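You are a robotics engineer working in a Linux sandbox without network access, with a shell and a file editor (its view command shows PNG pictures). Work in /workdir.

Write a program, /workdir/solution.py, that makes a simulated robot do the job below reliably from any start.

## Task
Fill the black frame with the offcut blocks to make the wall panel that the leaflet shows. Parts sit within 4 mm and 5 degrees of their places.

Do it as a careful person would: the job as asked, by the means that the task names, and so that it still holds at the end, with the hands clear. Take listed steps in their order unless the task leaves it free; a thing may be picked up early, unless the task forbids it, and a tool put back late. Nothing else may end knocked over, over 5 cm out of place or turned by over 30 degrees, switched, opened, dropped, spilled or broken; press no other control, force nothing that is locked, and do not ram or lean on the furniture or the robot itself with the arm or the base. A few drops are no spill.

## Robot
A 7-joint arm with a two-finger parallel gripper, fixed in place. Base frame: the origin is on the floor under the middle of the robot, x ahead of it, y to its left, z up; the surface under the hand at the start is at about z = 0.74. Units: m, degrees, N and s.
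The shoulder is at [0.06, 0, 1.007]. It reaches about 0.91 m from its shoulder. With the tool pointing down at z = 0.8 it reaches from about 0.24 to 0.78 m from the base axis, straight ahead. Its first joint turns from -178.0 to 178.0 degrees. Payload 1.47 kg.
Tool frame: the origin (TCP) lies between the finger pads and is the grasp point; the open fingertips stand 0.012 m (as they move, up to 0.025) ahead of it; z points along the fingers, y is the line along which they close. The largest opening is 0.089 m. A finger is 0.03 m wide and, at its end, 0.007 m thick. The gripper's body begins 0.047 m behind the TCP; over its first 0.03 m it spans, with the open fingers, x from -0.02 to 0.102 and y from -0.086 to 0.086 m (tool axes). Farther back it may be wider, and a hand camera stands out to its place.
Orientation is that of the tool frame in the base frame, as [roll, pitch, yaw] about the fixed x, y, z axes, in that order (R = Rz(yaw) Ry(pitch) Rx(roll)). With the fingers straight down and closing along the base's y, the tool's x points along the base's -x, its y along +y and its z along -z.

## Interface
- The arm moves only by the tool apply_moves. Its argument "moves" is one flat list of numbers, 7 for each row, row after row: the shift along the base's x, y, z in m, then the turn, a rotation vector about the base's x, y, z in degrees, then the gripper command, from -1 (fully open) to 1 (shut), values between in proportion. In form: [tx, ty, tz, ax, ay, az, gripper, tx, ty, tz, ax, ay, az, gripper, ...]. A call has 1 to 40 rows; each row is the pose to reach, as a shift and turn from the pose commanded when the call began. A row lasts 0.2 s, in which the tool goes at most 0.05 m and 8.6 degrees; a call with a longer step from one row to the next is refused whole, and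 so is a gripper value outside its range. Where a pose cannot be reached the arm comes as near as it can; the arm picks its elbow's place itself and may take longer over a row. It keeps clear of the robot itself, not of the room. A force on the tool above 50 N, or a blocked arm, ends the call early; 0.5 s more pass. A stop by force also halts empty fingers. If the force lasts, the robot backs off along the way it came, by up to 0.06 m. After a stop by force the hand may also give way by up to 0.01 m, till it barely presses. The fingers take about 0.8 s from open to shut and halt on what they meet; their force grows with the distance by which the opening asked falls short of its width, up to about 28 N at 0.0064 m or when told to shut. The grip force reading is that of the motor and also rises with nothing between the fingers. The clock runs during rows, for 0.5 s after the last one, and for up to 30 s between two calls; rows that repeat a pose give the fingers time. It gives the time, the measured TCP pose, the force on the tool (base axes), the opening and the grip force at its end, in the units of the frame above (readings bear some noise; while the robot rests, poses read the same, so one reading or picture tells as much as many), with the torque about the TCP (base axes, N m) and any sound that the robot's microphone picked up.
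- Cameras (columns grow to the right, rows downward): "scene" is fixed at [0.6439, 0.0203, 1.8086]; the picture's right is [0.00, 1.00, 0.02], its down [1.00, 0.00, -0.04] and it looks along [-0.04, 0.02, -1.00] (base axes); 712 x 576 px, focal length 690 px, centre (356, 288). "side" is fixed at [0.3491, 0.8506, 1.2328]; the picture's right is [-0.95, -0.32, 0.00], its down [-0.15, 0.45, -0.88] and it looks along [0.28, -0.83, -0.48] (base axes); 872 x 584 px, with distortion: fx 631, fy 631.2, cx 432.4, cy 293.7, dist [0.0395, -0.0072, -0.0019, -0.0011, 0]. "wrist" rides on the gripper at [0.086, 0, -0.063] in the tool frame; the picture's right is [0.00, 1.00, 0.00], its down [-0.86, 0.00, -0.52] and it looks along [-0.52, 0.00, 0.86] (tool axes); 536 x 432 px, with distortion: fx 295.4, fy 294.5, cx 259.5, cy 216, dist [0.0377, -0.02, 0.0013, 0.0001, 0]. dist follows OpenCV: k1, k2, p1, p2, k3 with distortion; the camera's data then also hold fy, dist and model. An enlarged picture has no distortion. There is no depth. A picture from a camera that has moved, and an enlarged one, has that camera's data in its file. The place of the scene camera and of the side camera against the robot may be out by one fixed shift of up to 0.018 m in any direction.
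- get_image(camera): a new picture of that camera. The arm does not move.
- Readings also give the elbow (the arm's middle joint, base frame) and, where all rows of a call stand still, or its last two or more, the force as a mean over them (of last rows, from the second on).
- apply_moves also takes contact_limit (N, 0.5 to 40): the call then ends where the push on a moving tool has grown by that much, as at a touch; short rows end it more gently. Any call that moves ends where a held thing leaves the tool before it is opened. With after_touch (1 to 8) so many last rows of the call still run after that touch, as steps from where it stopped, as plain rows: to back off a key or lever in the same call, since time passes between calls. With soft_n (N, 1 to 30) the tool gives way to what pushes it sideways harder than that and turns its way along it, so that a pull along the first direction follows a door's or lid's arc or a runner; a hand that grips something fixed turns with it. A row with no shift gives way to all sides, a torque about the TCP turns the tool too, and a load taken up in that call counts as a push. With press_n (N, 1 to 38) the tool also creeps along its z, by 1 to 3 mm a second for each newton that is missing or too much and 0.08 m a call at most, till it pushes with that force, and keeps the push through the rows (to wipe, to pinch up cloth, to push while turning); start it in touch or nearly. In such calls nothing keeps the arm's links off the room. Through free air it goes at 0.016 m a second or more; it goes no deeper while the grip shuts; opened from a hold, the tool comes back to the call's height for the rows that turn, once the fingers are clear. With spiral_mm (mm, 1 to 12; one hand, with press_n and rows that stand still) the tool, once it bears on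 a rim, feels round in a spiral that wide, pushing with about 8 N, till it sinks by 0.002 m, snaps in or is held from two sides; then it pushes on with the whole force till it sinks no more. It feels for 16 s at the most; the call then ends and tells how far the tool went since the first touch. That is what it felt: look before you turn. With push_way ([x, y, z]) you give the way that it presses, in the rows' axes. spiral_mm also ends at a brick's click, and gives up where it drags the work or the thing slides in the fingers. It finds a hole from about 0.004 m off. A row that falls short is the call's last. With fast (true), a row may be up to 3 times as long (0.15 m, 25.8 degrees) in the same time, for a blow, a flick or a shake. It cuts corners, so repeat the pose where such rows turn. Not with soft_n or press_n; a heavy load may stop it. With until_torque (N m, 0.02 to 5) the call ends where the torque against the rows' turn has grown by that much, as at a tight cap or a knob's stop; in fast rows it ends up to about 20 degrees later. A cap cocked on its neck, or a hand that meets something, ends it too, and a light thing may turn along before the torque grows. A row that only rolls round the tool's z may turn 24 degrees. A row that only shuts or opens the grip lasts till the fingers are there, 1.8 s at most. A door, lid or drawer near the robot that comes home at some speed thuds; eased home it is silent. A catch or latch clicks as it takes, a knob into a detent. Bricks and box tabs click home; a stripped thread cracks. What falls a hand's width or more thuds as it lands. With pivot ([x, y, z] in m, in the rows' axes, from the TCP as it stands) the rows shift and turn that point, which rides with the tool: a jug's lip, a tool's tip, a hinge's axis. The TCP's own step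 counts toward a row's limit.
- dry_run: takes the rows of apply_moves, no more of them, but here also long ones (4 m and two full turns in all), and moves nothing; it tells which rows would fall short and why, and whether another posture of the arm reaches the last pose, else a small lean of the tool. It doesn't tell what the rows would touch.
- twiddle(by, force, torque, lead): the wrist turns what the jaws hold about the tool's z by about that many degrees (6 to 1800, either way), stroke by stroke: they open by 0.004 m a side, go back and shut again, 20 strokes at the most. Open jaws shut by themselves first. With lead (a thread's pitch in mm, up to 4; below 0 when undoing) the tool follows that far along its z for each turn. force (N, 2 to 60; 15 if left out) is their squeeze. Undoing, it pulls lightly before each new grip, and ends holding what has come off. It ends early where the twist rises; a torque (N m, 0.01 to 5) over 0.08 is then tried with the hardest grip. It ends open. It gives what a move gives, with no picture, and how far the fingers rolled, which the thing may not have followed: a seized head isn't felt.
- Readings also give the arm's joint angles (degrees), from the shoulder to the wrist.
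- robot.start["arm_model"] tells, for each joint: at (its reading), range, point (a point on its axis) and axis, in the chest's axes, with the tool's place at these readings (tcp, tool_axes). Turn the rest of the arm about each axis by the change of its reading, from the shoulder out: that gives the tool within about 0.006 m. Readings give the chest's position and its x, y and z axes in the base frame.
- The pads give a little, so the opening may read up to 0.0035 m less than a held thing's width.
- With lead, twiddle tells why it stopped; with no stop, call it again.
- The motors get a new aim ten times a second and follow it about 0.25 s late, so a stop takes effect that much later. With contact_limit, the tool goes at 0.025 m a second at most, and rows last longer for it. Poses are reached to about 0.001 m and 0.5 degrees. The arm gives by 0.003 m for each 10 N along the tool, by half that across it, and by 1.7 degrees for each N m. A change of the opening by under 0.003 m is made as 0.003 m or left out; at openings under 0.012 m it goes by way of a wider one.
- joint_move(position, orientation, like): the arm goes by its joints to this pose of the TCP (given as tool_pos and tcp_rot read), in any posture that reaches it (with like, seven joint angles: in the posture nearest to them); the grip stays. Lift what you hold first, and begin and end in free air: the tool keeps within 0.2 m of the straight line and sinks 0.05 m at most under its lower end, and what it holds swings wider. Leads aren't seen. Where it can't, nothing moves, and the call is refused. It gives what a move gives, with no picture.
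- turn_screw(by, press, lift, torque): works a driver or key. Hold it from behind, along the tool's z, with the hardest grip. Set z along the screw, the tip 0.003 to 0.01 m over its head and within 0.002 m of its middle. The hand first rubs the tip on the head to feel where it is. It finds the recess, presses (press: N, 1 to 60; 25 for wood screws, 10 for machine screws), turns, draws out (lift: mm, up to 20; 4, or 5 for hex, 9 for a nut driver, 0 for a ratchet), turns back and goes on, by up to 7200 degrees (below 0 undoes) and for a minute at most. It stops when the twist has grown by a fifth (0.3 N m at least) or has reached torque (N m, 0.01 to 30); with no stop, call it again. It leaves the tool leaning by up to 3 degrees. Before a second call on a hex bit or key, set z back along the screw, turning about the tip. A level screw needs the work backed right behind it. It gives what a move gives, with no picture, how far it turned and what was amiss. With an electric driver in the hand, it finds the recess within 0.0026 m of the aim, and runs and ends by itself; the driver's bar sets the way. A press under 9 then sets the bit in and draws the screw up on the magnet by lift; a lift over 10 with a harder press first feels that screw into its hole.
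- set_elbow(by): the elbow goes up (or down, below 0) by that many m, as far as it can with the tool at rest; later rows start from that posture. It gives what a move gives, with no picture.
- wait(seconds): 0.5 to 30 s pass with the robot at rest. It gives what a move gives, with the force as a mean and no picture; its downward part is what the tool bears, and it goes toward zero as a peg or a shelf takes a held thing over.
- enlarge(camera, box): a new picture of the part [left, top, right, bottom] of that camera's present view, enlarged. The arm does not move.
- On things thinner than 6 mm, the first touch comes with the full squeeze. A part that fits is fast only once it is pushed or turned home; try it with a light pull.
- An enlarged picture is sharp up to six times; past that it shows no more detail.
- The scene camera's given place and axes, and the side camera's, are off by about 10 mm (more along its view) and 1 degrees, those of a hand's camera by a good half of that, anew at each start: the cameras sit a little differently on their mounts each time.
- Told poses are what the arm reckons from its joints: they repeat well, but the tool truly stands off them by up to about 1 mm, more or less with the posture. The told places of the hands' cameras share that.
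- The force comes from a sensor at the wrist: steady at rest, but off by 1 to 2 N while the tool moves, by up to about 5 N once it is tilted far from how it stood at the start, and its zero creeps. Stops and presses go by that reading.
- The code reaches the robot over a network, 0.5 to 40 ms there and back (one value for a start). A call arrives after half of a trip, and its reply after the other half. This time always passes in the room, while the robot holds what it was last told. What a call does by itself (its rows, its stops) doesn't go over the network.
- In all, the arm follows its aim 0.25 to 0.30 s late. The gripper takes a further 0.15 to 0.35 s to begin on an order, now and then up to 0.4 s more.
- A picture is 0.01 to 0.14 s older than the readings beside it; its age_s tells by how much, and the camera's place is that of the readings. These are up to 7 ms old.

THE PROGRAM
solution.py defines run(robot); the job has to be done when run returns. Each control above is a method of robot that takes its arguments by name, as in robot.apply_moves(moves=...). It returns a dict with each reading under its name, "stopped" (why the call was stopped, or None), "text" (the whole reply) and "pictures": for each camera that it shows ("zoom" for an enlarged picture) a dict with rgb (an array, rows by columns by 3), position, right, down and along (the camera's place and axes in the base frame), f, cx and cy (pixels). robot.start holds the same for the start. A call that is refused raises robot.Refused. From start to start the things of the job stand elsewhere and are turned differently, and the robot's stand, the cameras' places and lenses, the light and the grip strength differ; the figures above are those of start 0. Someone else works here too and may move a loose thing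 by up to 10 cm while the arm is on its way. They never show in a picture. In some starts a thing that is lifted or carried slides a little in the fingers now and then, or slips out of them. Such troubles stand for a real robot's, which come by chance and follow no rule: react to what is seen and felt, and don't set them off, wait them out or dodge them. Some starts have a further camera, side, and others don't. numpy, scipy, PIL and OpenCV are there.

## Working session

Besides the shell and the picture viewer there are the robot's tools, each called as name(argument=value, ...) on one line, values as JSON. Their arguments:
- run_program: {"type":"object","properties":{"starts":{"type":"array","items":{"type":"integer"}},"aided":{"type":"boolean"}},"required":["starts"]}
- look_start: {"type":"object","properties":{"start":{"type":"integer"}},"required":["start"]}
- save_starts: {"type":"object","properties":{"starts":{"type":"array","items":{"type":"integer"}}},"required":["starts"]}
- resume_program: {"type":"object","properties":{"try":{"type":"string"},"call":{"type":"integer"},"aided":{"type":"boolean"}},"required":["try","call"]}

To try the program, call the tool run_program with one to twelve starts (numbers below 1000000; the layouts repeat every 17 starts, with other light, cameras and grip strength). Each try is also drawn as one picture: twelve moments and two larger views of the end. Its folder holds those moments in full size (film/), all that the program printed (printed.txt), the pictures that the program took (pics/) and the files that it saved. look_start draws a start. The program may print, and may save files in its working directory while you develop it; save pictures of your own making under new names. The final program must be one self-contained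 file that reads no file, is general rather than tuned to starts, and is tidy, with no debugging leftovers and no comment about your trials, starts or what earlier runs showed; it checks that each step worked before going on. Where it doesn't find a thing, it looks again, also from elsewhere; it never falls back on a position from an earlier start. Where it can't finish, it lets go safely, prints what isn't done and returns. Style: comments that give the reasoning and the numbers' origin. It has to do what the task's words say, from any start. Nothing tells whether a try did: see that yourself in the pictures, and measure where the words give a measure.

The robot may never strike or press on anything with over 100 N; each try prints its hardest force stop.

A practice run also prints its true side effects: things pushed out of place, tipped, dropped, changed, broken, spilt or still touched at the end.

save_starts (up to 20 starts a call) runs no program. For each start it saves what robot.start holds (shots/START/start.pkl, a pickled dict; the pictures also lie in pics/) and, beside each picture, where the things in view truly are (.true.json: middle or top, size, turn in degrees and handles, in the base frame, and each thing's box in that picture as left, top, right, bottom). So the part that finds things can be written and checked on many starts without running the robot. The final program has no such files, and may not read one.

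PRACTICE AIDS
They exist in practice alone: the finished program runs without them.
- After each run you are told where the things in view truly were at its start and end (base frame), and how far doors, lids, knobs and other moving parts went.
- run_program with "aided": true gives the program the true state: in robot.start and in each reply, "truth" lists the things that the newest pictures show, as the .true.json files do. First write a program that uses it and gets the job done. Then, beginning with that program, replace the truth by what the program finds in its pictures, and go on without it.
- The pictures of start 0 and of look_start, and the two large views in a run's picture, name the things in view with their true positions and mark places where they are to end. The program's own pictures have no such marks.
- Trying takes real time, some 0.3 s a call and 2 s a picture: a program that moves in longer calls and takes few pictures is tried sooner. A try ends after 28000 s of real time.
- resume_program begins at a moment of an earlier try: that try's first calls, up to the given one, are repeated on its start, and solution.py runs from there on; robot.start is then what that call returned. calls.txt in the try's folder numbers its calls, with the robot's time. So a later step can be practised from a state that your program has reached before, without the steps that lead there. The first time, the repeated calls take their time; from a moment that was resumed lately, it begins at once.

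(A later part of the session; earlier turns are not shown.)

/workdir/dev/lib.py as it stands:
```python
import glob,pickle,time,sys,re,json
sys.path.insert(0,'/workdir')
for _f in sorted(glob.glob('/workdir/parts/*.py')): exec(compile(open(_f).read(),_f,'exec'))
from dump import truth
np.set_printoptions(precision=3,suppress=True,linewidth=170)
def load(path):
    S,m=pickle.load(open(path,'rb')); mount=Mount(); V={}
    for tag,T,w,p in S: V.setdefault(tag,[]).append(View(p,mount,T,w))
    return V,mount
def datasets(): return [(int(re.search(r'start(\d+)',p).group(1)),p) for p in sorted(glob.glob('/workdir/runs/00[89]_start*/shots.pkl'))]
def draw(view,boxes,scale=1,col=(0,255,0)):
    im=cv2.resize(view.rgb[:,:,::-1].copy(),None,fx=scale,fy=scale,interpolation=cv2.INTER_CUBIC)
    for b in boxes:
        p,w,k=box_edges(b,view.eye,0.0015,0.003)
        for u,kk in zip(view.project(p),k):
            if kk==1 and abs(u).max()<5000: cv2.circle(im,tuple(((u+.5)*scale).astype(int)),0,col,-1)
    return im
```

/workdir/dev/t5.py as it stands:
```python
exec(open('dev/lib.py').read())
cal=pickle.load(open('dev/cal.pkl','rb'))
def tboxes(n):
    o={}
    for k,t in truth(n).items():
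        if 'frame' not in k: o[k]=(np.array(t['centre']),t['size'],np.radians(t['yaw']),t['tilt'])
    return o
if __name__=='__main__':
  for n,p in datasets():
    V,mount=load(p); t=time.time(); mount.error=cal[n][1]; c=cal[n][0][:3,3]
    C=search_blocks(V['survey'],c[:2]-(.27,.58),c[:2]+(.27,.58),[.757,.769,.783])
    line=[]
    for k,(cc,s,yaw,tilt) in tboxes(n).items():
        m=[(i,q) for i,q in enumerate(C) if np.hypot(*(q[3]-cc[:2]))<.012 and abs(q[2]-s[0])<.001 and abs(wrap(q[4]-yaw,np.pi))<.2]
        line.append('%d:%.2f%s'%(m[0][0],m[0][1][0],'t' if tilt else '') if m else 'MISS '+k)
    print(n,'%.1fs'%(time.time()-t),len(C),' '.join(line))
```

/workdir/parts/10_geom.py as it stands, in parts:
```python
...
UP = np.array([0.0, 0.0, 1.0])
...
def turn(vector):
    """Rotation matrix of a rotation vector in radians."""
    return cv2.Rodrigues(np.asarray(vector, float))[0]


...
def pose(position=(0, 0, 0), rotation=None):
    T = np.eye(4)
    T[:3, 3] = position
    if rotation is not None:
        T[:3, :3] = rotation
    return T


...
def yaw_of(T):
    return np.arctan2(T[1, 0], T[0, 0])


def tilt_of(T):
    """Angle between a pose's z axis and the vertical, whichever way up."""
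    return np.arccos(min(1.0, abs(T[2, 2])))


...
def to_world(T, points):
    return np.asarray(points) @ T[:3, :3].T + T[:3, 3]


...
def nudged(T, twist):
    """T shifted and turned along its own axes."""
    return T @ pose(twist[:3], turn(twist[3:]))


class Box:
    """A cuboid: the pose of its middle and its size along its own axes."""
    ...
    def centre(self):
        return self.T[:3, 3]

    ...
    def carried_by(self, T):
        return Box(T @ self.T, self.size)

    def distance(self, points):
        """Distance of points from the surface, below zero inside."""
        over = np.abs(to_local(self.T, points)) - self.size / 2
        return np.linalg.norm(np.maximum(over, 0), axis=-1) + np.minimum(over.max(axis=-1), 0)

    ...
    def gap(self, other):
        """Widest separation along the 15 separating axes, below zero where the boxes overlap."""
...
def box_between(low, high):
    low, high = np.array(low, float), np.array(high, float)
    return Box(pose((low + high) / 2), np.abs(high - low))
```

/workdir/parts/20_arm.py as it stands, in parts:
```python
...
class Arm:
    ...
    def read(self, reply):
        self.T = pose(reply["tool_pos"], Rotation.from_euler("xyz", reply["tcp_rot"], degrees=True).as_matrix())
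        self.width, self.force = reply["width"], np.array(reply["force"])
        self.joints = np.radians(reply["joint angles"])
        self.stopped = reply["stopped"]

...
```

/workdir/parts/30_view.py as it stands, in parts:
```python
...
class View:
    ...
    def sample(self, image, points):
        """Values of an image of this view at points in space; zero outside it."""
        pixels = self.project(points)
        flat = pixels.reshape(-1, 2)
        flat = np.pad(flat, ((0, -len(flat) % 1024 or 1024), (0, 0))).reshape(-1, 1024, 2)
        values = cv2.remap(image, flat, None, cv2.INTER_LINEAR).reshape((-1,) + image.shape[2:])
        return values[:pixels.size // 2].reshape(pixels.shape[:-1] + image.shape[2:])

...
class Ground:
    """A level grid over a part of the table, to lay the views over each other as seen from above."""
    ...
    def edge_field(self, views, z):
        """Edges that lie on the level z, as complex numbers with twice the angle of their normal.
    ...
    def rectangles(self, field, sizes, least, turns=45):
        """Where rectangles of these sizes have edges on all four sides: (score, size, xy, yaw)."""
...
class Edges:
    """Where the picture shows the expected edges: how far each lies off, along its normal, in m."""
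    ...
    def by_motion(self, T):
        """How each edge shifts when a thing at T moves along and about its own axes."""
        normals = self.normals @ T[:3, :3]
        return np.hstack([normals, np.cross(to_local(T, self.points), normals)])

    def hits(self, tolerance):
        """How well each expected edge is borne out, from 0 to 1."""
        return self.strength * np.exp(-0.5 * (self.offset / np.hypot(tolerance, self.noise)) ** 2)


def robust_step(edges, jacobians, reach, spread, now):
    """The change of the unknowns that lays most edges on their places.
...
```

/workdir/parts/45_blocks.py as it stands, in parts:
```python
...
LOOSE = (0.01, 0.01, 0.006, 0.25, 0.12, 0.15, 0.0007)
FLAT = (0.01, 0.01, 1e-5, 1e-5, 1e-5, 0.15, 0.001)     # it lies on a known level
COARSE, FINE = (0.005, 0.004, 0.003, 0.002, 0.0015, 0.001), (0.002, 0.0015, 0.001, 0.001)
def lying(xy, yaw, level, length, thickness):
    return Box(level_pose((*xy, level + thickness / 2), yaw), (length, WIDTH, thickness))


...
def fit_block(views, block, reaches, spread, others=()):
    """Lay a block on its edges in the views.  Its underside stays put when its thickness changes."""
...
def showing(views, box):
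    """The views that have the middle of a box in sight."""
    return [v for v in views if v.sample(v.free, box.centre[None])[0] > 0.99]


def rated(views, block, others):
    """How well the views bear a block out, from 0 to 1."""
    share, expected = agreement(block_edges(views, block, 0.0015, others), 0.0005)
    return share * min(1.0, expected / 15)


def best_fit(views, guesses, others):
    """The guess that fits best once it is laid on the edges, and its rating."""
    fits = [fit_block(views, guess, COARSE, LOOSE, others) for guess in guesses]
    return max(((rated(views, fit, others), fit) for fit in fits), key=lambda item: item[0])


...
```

View /workdir/pics/leaf.png

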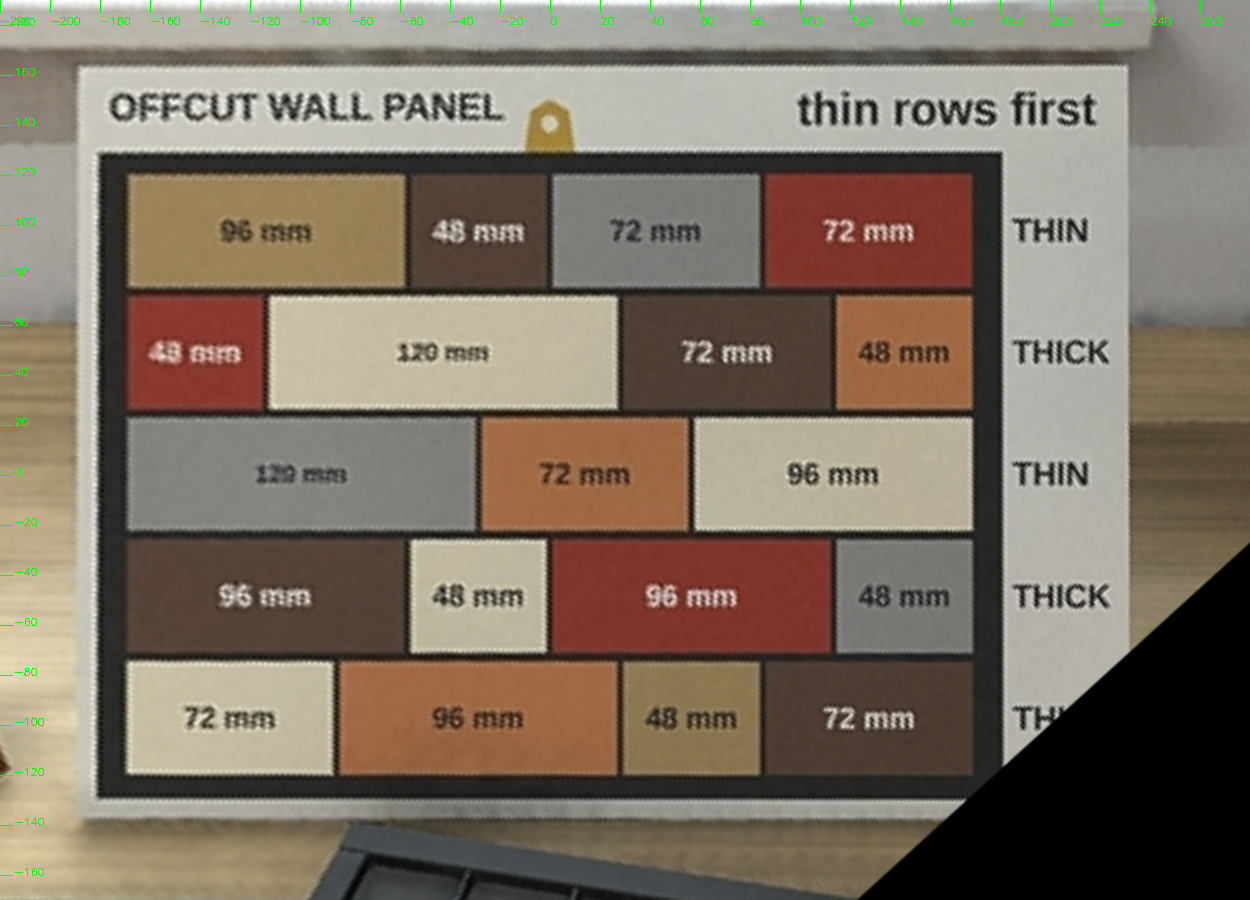

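```bash
cd /workdir
cat > parts/42_leaflet.py <<'E'


# ------------------------------------------------------------------ the leaflet

# Measured on the leaflet, from the middle of its drawing, x to the right and y up.
DRAWING = np.array([0.362, 0.258])            # outside of the black border
DRAWN_UNIT, DRAWN_PITCH = 0.0284, 0.0486
BOARD = box_between((-0.195, -0.145, -0.25), (0.237, 0.170, 0.003))   # with room for the stand behind it
WORD_END = 0.219                              # in the margin, THIN ends at 0.215 and THICK at 0.223
TO_WHITE = np.array([1.0, 0.0, 0.0])


class Piece:
    """One block of the leaflet: its place, and the real block that is to fill it."""

    def __init__(self, row, first, units, thin, colour):
        self.row, self.first, self.thin, self.colour = row, first, thin, colour
        self.length = units * UNIT
        self.x = (first + units / 2 - ROW_UNITS / 2) * UNIT      # in the frame's axes
        self.y = ((ROW_COUNT - 1) / 2 - row) * PITCH

    def __str__(self):
        kind = "thin" if self.thin else "thick"
        return f"the {kind} {self.length * 1000:.0f} mm block of row {self.row + 1}, {self.first * UNIT * 1000:.0f} mm from the left"


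def dark_quadrilaterals(view):
    """Outlines that may be the drawing's black border, clockwise, the largest first."""
    bright = cv2.GaussianBlur(view.rgb.max(axis=2).astype(np.float32), (0, 0), 0.7)
    found = []
    for share in (0.35, 0.5, 0.65):
        dark = (bright < share * ndimage.maximum_filter(bright, 15)).astype(np.uint8)
        for contour in cv2.findContours(dark, cv2.RETR_LIST, cv2.CHAIN_APPROX_NONE)[0]:
            area = cv2.contourArea(contour)
            if area > 0.02 * dark.size:
                corners = cv2.approxPolyDP(cv2.convexHull(contour), 0.1 * np.sqrt(area), True)
                if len(corners) == 4 and abs(cv2.contourArea(corners) / area - 1) < 0.1:
                    found.append(corners[:, 0].astype(np.float32))
    return sorted(found, key=cv2.contourArea, reverse=True)


def fit_drawing(view, T):
    """Lay the drawing on the outside of its border: its pose, and the share of the border that shows."""
    along = np.linspace(-0.45, 0.45, 25)[:, None]
    sides = [(np.array(middle), np.array(way)) for sign in (-0.5, 0.5)
             for middle, way in (((0, sign, 0), (1, 0, 0)), ((sign, 0, 0), (0, 1, 0)))]
    points = np.vstack([(middle + along * way) * (*DRAWING, 0) for middle, way in sides])
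    ways = np.repeat([way for _, way in sides], len(along), axis=0)
    for reach in (0.008, 0.005, 0.003, 0.002, 0.002):
        samples = to_world(T, points), ways @ T[:3, :3].T, np.ones(len(points))
        edges = Edges(view, Box(T, (*DRAWING, 0)), samples, reach, outward=TO_WHITE)
        T = nudged(T, robust_step([edges], [edges.by_motion(T)], reach, [0.05] * 3 + [0.2] * 3, 0)[0])
    return T, edges.hits(0.001).sum() / len(points)


def find_drawing(view):
    """The pose of the drawing, upright and on a board that stands on the table, or None."""
    lens = np.array([[view.f, 0, view.middle[0]], [0, view.f, view.middle[1]], [0, 0, 1]])
    model = np.array([(-1, 1, 0), (1, 1, 0), (1, -1, 0), (-1, -1, 0)]) * (*DRAWING, 0) / 2
    for corners in dark_quadrilaterals(view):
        solved = [cv2.solvePnP(model, np.roll(corners, k, axis=0), lens, None)[1:] for k in range(4)]
        T = max((view.camera @ pose(t.ravel(), turn(r.ravel())) for r, t in solved), key=lambda T: T[2, 1])
        T, share = fit_drawing(view, T)
        if share > 0.7 and abs(to_world(T, (0, -DRAWING[1] / 2, 0))[2] - TABLE) < 0.035:
            return T
    return None


def read_drawing(view, T):
    """The pieces that the drawing shows, or None where it does not read as whole rows of blocks."""
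    def tones(x, y):
        points = to_world(T, np.dstack(np.meshgrid(x, y, 0)))
        return view.sample(view.tones, points) if view.sample(view.free, points).min() > 0.99 else None

    pieces = []
    for row in range(ROW_COUNT):
        y = ((ROW_COUNT - 1) / 2 - row) * DRAWN_PITCH
        # Along the row at 20 samples a unit, above and below the printed length.
        x = (np.arange(20 * ROW_UNITS + 1) / 20 - ROW_UNITS / 2) * DRAWN_UNIT
        strip = tones(x, y + np.array([-17, -15, -13, -11, 11, 13, 15, 17]) / 1000)
        x = np.arange(0.187, 0.228, 0.0005)
        word = tones(x, y + np.linspace(-0.004, 0.004, 9))
        if strip is None or word is None:
            return None
        ink = word[..., 0].mean(axis=0)
        ink = (ink.max() - ink) / max(np.ptp(ink), 1e-6)
        thin = x[ink > 0.4].max() < WORD_END if (ink > 0.4).any() else True
        strip = strip.mean(axis=0)
        change = np.linalg.norm(strip[3:] - strip[:-3], axis=1)
        joints = [k for k in range(1, ROW_UNITS) if change[20 * k - 5:20 * k + 3].max() > 0.12]
        for first, last in zip([0] + joints, joints + [ROW_UNITS]):
            colour = np.median(strip[20 * first + 5:20 * last - 4], axis=0)
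            pieces.append(Piece(row, first, last - first, thin, colour))
    return pieces if all(np.isclose(piece.length, LENGTHS).any() for piece in pieces) else None
E
python3 - <<'E'
s=open('parts/45_blocks.py').read()
s=s[:s.index('def best_fit')]+'''class Scene:
    """The things that blocks lie on or beside."""

    def __init__(self, mat, frame, board):
        self.table = box_between((0.1, -1, TABLE - 0.1), (1.2, 1, TABLE))
        self.mat, self.frame, self.board = mat, frame, board

    @property
    def floor(self):
        """The frame without its rim and ribs."""
        return Box(nudged(self.frame.T, (0, 0, -DEPTH / 2, 0, 0, 0)), FRAME_SIZE - UP * DEPTH)

    def rests(self, block, others, slack):
        """Whether a block could lie there: sunk into nothing, and borne by something."""
        least = min(block.gap(thing) for thing in [self.table, self.mat, self.floor, self.board] + others)
        return -slack < least and min(least, block.gap(self.frame)) < slack

    def level_under(self, block):
        """The height of the table, mat or frame's floor where the block lies flat on it, else None."""
        for thing in (self.floor, self.mat, self.table):
            level = thing.centre[2] + thing.size[2] / 2
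            if (tilt_of(block.T) < np.radians(7) and abs(block.centre[2] - block.size[2] / 2 - level) < 0.004
                    and thing.distance((*block.centre[:2], level)) < 0.004):
                return level
        return None

    def refit(self, views, block, others, reaches=COARSE):
        """A block fitted to the views, exactly flat if it lies nearly so, and its rating."""
        views, others = showing(views, block), near(block, others)
        if not views:
            return 0.0, block
        block = fit_block(views, block, reaches, LOOSE, others)
        level = self.level_under(block)
        if level is not None:
            block = lying(block.centre[:2], yaw_of(block.T), level, block.size[0], block.size[2])
            block = fit_block(views, block, FINE, FLAT, others)
        return rated(views, block, others) * self.rests(block, others, 0.004), block

    def guesses(self, xy, yaw, top, length, others):
        """Ways for a block to lie with the middle of its top face at a spot: flat, or leaning on something."""
        for thickness in (THIN, THICK):
            flat = lying(xy, yaw, top - thickness, length, thickness)
            if self.rests(flat, others, 0.004):
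                yield flat
            for way in np.arange(8) * np.pi / 4:
                axis = np.array([np.cos(way), np.sin(way), 0])
                lean = np.radians(20) * min(1, 0.05 / (np.abs(np.cross(UP, axis) @ flat.T[:3, :3]) @ flat.size))
                face = pose((*xy, top), turn(axis * lean) @ flat.T[:3, :3])
                block = Box(nudged(face, (0, 0, -thickness / 2, 0, 0, 0)), flat.size)
                foot = block.corners()[block.corners()[:, 2].argmin()]
                lowered = block.carried_by(pose(foot, turn(-axis * lean)) @ pose(-foot + UP * 0.005))
                if self.rests(block, others, 0.006) and min(lowered.gap(t) for t in [self.mat, self.frame] + others) < 0 \\
                        and lowered.gap(self.table) > -0.002:
                    yield block

    def search(self, views, low, high, known, log):
        """All blocks within an area, but for the known ones."""
        ground = Ground(low, high, 0.002)
        sizes = [(length - BEVEL, WIDTH - BEVEL) for length in LENGTHS]
        tops = TABLE + np.array([THIN, (MAT + THIN + THICK) / 2, MAT + THICK])
        spots = [(score, xy, yaw, top, size[0] + BEVEL) for top in tops
                 for score, size, xy, yaw in ground.rectangles(ground.edge_field(views, top), sizes, 0.18)]
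        found = []
        for score, xy, yaw, top, length in sorted(spots, key=lambda spot: -spot[0]):
            core = lying(xy, yaw, top - 0.008, length, 0.004)
            others = near(core, known + found)
            if any(core.gap(other) < -0.004 for other in others + [self.board, self.floor]) or len(showing(views, core)) < 2:
                continue
            fits = [self.refit(views, guess, others) for guess in self.guesses(xy, yaw, top, length, others)]
            rating, block = max(fits, key=lambda fit: fit[0], default=(0, None))
            log.append((score, rating, block, len(fits)))
            if rating > 0.55:
                found.append(block)
        return found


def near(block, others):
    """Those of the others that may hide or touch a block."""
    return [other for other in others
            if np.linalg.norm(other.centre - block.centre) < (other.size[0] + block.size[0]) / 2 + 0.06]
'''
open('parts/45_blocks.py','w').write(s)
E
cat > dev/t6.py <<'E'
exec(open('dev/t5.py').read().split("if __name__")[0])
def scene_of(n,V):
    mat=Box(cal[n][2],cal[n][3]); T=None
    for v in V['leaflet'][::-1]:
        T=find_drawing(v) if T is None else T
        if T is not None:
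            P=read_drawing(v,T); print('   leaflet',T[:3,3],P and ' '.join('%s%d'%('n' if p.thin else 'K',p.length*1000) for p in P)); break
    if T is None: T=pose(mat.centre+(.272,.03,.117),np.array([[0,.5,-.866],[-1,0,0],[0,.866,.5]]))
    return Scene(mat,Box(cal[n][0],FRAME_SIZE),BOARD.carried_by(T))
if __name__=='__main__':
  out={}
  for n,p in datasets():
    V,mount=load(p); mount.error=cal[n][1]; S=scene_of(n,V); c=S.mat.centre; log=[]; t=time.time()
    B=S.search(V['survey'],c[:2]-(.27,.55),c[:2]+(.29,.55),[],log)
    line=[]; tb=tboxes(n)
    for sc,r,b,nf in log:
        if b is None: continue
        m=[k for k,(cc,s,yaw,tilt) in tb.items() if np.linalg.norm(b.centre-cc)<.004 and abs(b.size[0]-s[0])<.001 and abs(b.size[2]-s[2])<.005 and abs(np.degrees(tilt_of(b.T))-tilt)<5]
        if (m and (r<.65 or tb[m[0]][3])) or (not m and r>.4): line.append('%.2f/%.2f%s'%(sc,r,('t' if tb[m[0]][3] else '') if m else '?'))
        for k in m: tb[k]=(np.zeros(3),)+tb[k][1:]
    print(n,'%.1fs'%(time.time()-t),len(B),len(log),sum(l[3] for l in log),' '.join(line),[k for k in tb if tb[k][0].any()])
    out[n]=[(b.T,b.size) for b in B]
  pickle.dump(out,open('dev/blocks.pkl','wb'))
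E
python3 dev/t6.py
```

```text
0 14.1s 18 202 147 0.87/0.64 0.85/0.71? 0.85/0.79? 0.85/0.80? 0.49/0.70? 0.45/0.46? 0.32/0.45? 0.26/0.44? 0.25/0.51? 0.21/0.47? 0.20/0.43? ['short thick cherry block']
   leaflet [0.817 0.102 0.864] None
10 13.8s 19 203 136 0.88/0.56? 0.88/0.54 0.86/0.64 0.86/0.76? 0.86/0.69? 0.82/0.70? 0.82/0.80? 0.79/0.59 0.78/0.56 0.78/0.73? 0.63/0.46? 0.55/0.55? 0.43/0.74t 0.32/0.44? 0.32/0.63t ['long thin maple block', 'long thick red block']
   leaflet [0.709 0.024 0.865] None
11 16.8s 24 229 177 0.89/0.78? 0.89/0.64 0.86/0.75? 0.85/0.73? 0.83/0.80? 0.79/0.77? 0.70/0.59 0.49/0.66? 0.31/0.43? 0.25/0.54? 0.25/0.53? 0.23/0.47? 0.23/0.52? 0.22/0.47? 0.22/0.48? 0.21/0.43? 0.21/0.55? 0.21/0.53? 0.21/0.51? 0.20/0.50? 0.20/0.43? 0.19/0.53? 0.19/0.54? 0.19/0.62? 0.19/0.52? 0.19/0.63? 0.19/0.60? 0.18/0.49? 0.18/0.59? ['longest thin grey block', 'long thick red block']
   leaflet [0.811 0.031 0.863] None
13 21.9s 19 246 297 0.89/0.54 0.89/0.77? 0.88/0.76? 0.85/0.68? 0.84/0.72? 0.83/0.75? 0.81/0.63 0.68/0.59? 0.65/0.43? 0.61/0.79? 0.53/0.43? 0.48/0.43? 0.43/0.41? 0.40/0.47? 0.36/0.47? 0.35/0.44? 0.29/0.44? 0.28/0.60? 0.27/0.41? 0.27/0.58t 0.26/0.49? 0.23/0.40? 0.23/0.43? 0.22/0.44? 0.21/0.47? 0.20/0.44? 0.18/0.41? ['medium thin red block', 'long thin maple block', 'long thick red block']
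   leaflet [0.853 0.    0.863] None
3 14.7s 21 201 188 0.88/0.63 0.87/0.77? 0.86/0.76? 0.85/0.82? 0.82/0.62? 0.82/0.83? 0.60/0.53? 0.49/0.54? 0.48/0.62? 0.30/0.49? 0.27/0.61? 0.24/0.45? 0.24/0.45? 0.22/0.75? 0.22/0.43? 0.21/0.41? 0.20/0.55? 0.19/0.41? ['short thin walnut block', 'longest thin grey block', 'long thin maple block']
   leaflet [0.703 0.03  0.863] None
4 21.5s 20 260 310 0.89/0.55 0.88/0.68? 0.88/0.81? 0.85/0.59 0.84/0.51 0.82/0.73? 0.79/0.62 0.78/0.64 0.75/0.74? 0.64/0.53? 0.62/0.82? 0.58/0.50? 0.49/0.60? 0.43/0.46? 0.40/0.46? 0.30/0.46? 0.26/0.48? 0.25/0.74t 0.25/0.50? 0.24/0.46? 0.24/0.41? 0.23/0.41? 0.23/0.43? 0.23/0.42? 0.23/0.41? 0.22/0.41? 0.22/0.56? 0.22/0.52? 0.21/0.41? 0.21/0.40? 0.21/0.44? 0.20/0.44? 0.20/0.46? 0.19/0.55? 0.19/0.48? ['short thin walnut block']
6 20.8s 15 241 263 0.89/0.80? 0.88/0.62 0.85/0.57 0.84/0.52? 0.82/0.71? 0.82/0.79? 0.82/0.73? 0.81/0.63? 0.80/0.80? 0.77/0.73? 0.75/0.71? 0.70/0.42 0.69/0.53? 0.68/0.51 0.57/0.50? 0.49/0.60? 0.48/0.53? 0.46/0.52? 0.44/0.42? 0.43/0.59? 0.43/0.44? 0.41/0.41? 0.36/0.45? 0.34/0.49? 0.34/0.41? 0.32/0.40? 0.27/0.41? 0.27/0.43? 0.23/0.46? 0.23/0.48? 0.22/0.50? 0.22/0.45? 0.22/0.59? 0.21/0.44? 0.18/0.48? ['long thin oak block', 'short thin walnut block', 'medium thin grey block', 'medium thin red block', 'longest thick maple block', 'short thick cherry block', 'longest thin grey block', 'medium thin cherry block', 'long thin maple block']
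   leaflet [0.809 0.066 0.864] None
7 15.3s 20 198 182 0.88/0.54 0.86/0.64 0.85/0.73? 0.84/0.65 0.84/0.67? 0.83/0.75? 0.81/0.58 0.80/0.81? 0.76/0.65 0.66/0.57 0.63/0.48? 0.54/0.43? 0.52/0.60? 0.45/0.57? 0.35/0.47? 0.35/0.52? 0.31/0.40? 0.28/0.57? 0.20/0.42? 0.19/0.44? ['long thin oak block']
9 13.7s 20 225 211 0.87/0.40 0.87/0.77? 0.86/0.71? 0.83/0.59? 0.82/0.60? 0.82/0.74? 0.82/0.79? 0.81/0.50 0.80/0.62 0.78/0.60? 0.77/0.62 0.67/0.60 0.66/0.41? 0.47/0.70? 0.42/0.52? 0.41/0.71? 0.36/0.41? 0.35/0.57? 0.24/0.42? 0.21/0.65? 0.21/0.51? 0.20/0.42? ['long thin oak block', 'medium thin red block', 'short thick cherry block', 'long thin maple block']
```

```bash
cd /workdir; cat > dev/t7.py <<'E'
exec(open('dev/t6.py').read().split("if __name__=='__main__':\n  out")[0])
n=int(sys.argv[1]); p=dict(datasets())[n]
V,mount=load(p); mount.error=cal[n][1]; S=scene_of(n,V)
B=[Box(*b) for b in pickle.load(open('dev/blocks.pkl','rb'))[n]]
for k,(cc,s,yaw,tilt) in tboxes(n).items():
    b=min(B,key=lambda b:np.linalg.norm(b.centre-cc)); vs=showing(V['survey'],b)
    print('%-28s'%k,((b.centre-cc)*1000).round(1),(b.size*1000).round(1),s[2],round(np.degrees(tilt_of(b.T))),tilt,[round(rated([v],b,[o for o in B if o is not b]),2) for v in vs])
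ims=[draw(v,B) for v in V['survey']]
cv2.imwrite('pics/sheet.png',np.vstack([np.hstack([ims[0],ims[1],ims[2]]),np.hstack([ims[7],ims[6],ims[5]])]))
E
python3 dev/t7.py 10 | sed 's/np.float64//g';python3 dev/t7.py 6| sed 's/np.float64//g'
```

```text
   leaflet [0.817 0.102 0.864] None
long thin oak block          [0.3 0.9 1. ] [96.  36.  17.9] 0.016 0 0 [(0.66), (0.73), (0.66), (0.82)]
short thin walnut block      [ 0.5  1.5 -0.2] [48.  36.  17.5] 0.018 0 0 [(0.63), (0.84), (0.68)]
medium thin grey block       [0.5 1.5 0.5] [72.  36.  17.1] 0.016 0 0 [(0.7), (0.78), (0.72)]
medium thin red block        [-0.5  0.5 -0.2] [72.  36.  17.6] 0.018 0 0 [(0.61), (0.4), (0.89)]
short thick red block        [0.8 0.9 0.6] [48.  36.  31.1] 0.03 0 0 [(0.81), (0.68)]
longest thick maple block    [ 0.3  1.  -0.3] [120.   36.   31.4] 0.032 0 0 [(0.6), (0.58)]
medium thick walnut block    [0.4 1.1 0.8] [72.  36.  31.6] 0.03 0 0 [(0.81), (0.72), (0.78), (0.73)]
short thick cherry block     [ 0.9  0.3 -0.4] [48.  36.  31.2] 0.032 0 0 [(0.48), (0.64)]
longest thin grey block      [-0.2  1.4 -0.1] [120.  36.  17.] 0.016 20 20 [(0.83), (0.82), (0.72), (0.55)]
medium thin cherry block     [  0.2 -10.6   4.1] [96.  36.  17.1] 0.018 3 0 [(0.57), (0.57), (0.3), (0.51)]
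long thin maple block        [0.5 0.7 2.2] [96. 36. 17.] 0.016 9 0 [(0.79), (0.81)]
long thick walnut block      [-0.3  1.3 -0.1] [96.  36.  31.9] 0.032 0 0 [(0.75), (0.72)]
short thick maple block      [0.8 0.9 0.8] [48.  36.  31.7] 0.03 0 0 [(0.66), (0.73), (0.69)]
long thick red block         [1.5 1.  3.2] [96.  36.  30.8] 0.03 8 0 [(0.77), (0.73), (0.78)]
short thick grey block       [1.  1.3 1.5] [48.  36.  31.1] 0.032 18 21 [(0.64), (0.57), (0.34), (0.69)]
long thin oak block          [-0.7  0.3  4.7] [96. 36. 17.] 0.016 9 0 [(0.79), (0.79)]
short thin walnut block      [ -4.5 -75.    4.1] [48.  36.  17.1] 0.018 7 0 [(0.84), (0.76)]
medium thin grey block       [0.1 1.3 5.2] [72.  36.  17.1] 0.016 11 0 [(0.59), (0.64), (0.67)]
medium thin red block        [-0.5  0.2  4. ] [72.  36.  17.3] 0.018 1 0 [(0.75), (0.85), (0.78)]
short thick red block        [-0.5  1.5  0.6] [48.  36.  31.3] 0.03 0 0 [(0.71), (0.42)]
longest thick maple block    [-0.6  0.7  4.5] [120.   36.   31.1] 0.032 2 0 [(0.63), (0.8)]
medium thick walnut block    [-1.1  0.3  0.8] [72.  36.  31.5] 0.03 0 0 [(0.38), (0.41), (0.69), (0.72)]
short thick cherry block     [-83.6   6.5   8.3] [96. 36. 17.] 0.032 13 0 [(0.7), (0.75)]
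longest thin grey block      [0.  0.6 5.5] [120.   36.   17.3] 0.016 4 0 [(0.74), (0.81), (0.63)]
medium thin cherry block     [ 0.2  0.7 11. ] [72. 36. 31.] 0.018 22 0 [(0.7), (0.51), (0.65)]
long thin maple block        [0.4 0.5 4.3] [96. 36. 17.] 0.016 13 0 [(0.7), (0.75)]
long thick walnut block      [-0.6  0.4  3.8] [96. 36. 31.] 0.032 2 0 [(0.76), (0.82)]
short thick maple block      [67.5 24.2  4.3] [96. 36. 31.] 0.03 22 0 [(0.52), (0.62)]
long thick red block         [ 0.1 -0.   0.8] [96.  36.  31.5] 0.03 0 0 [(0.79), (0.71), (0.37)]
short thick grey block       [ 66.5 -11.8  -3. ] [72.  36.  17.3] 0.032 1 0 [(0.75), (0.85), (0.78)]
```

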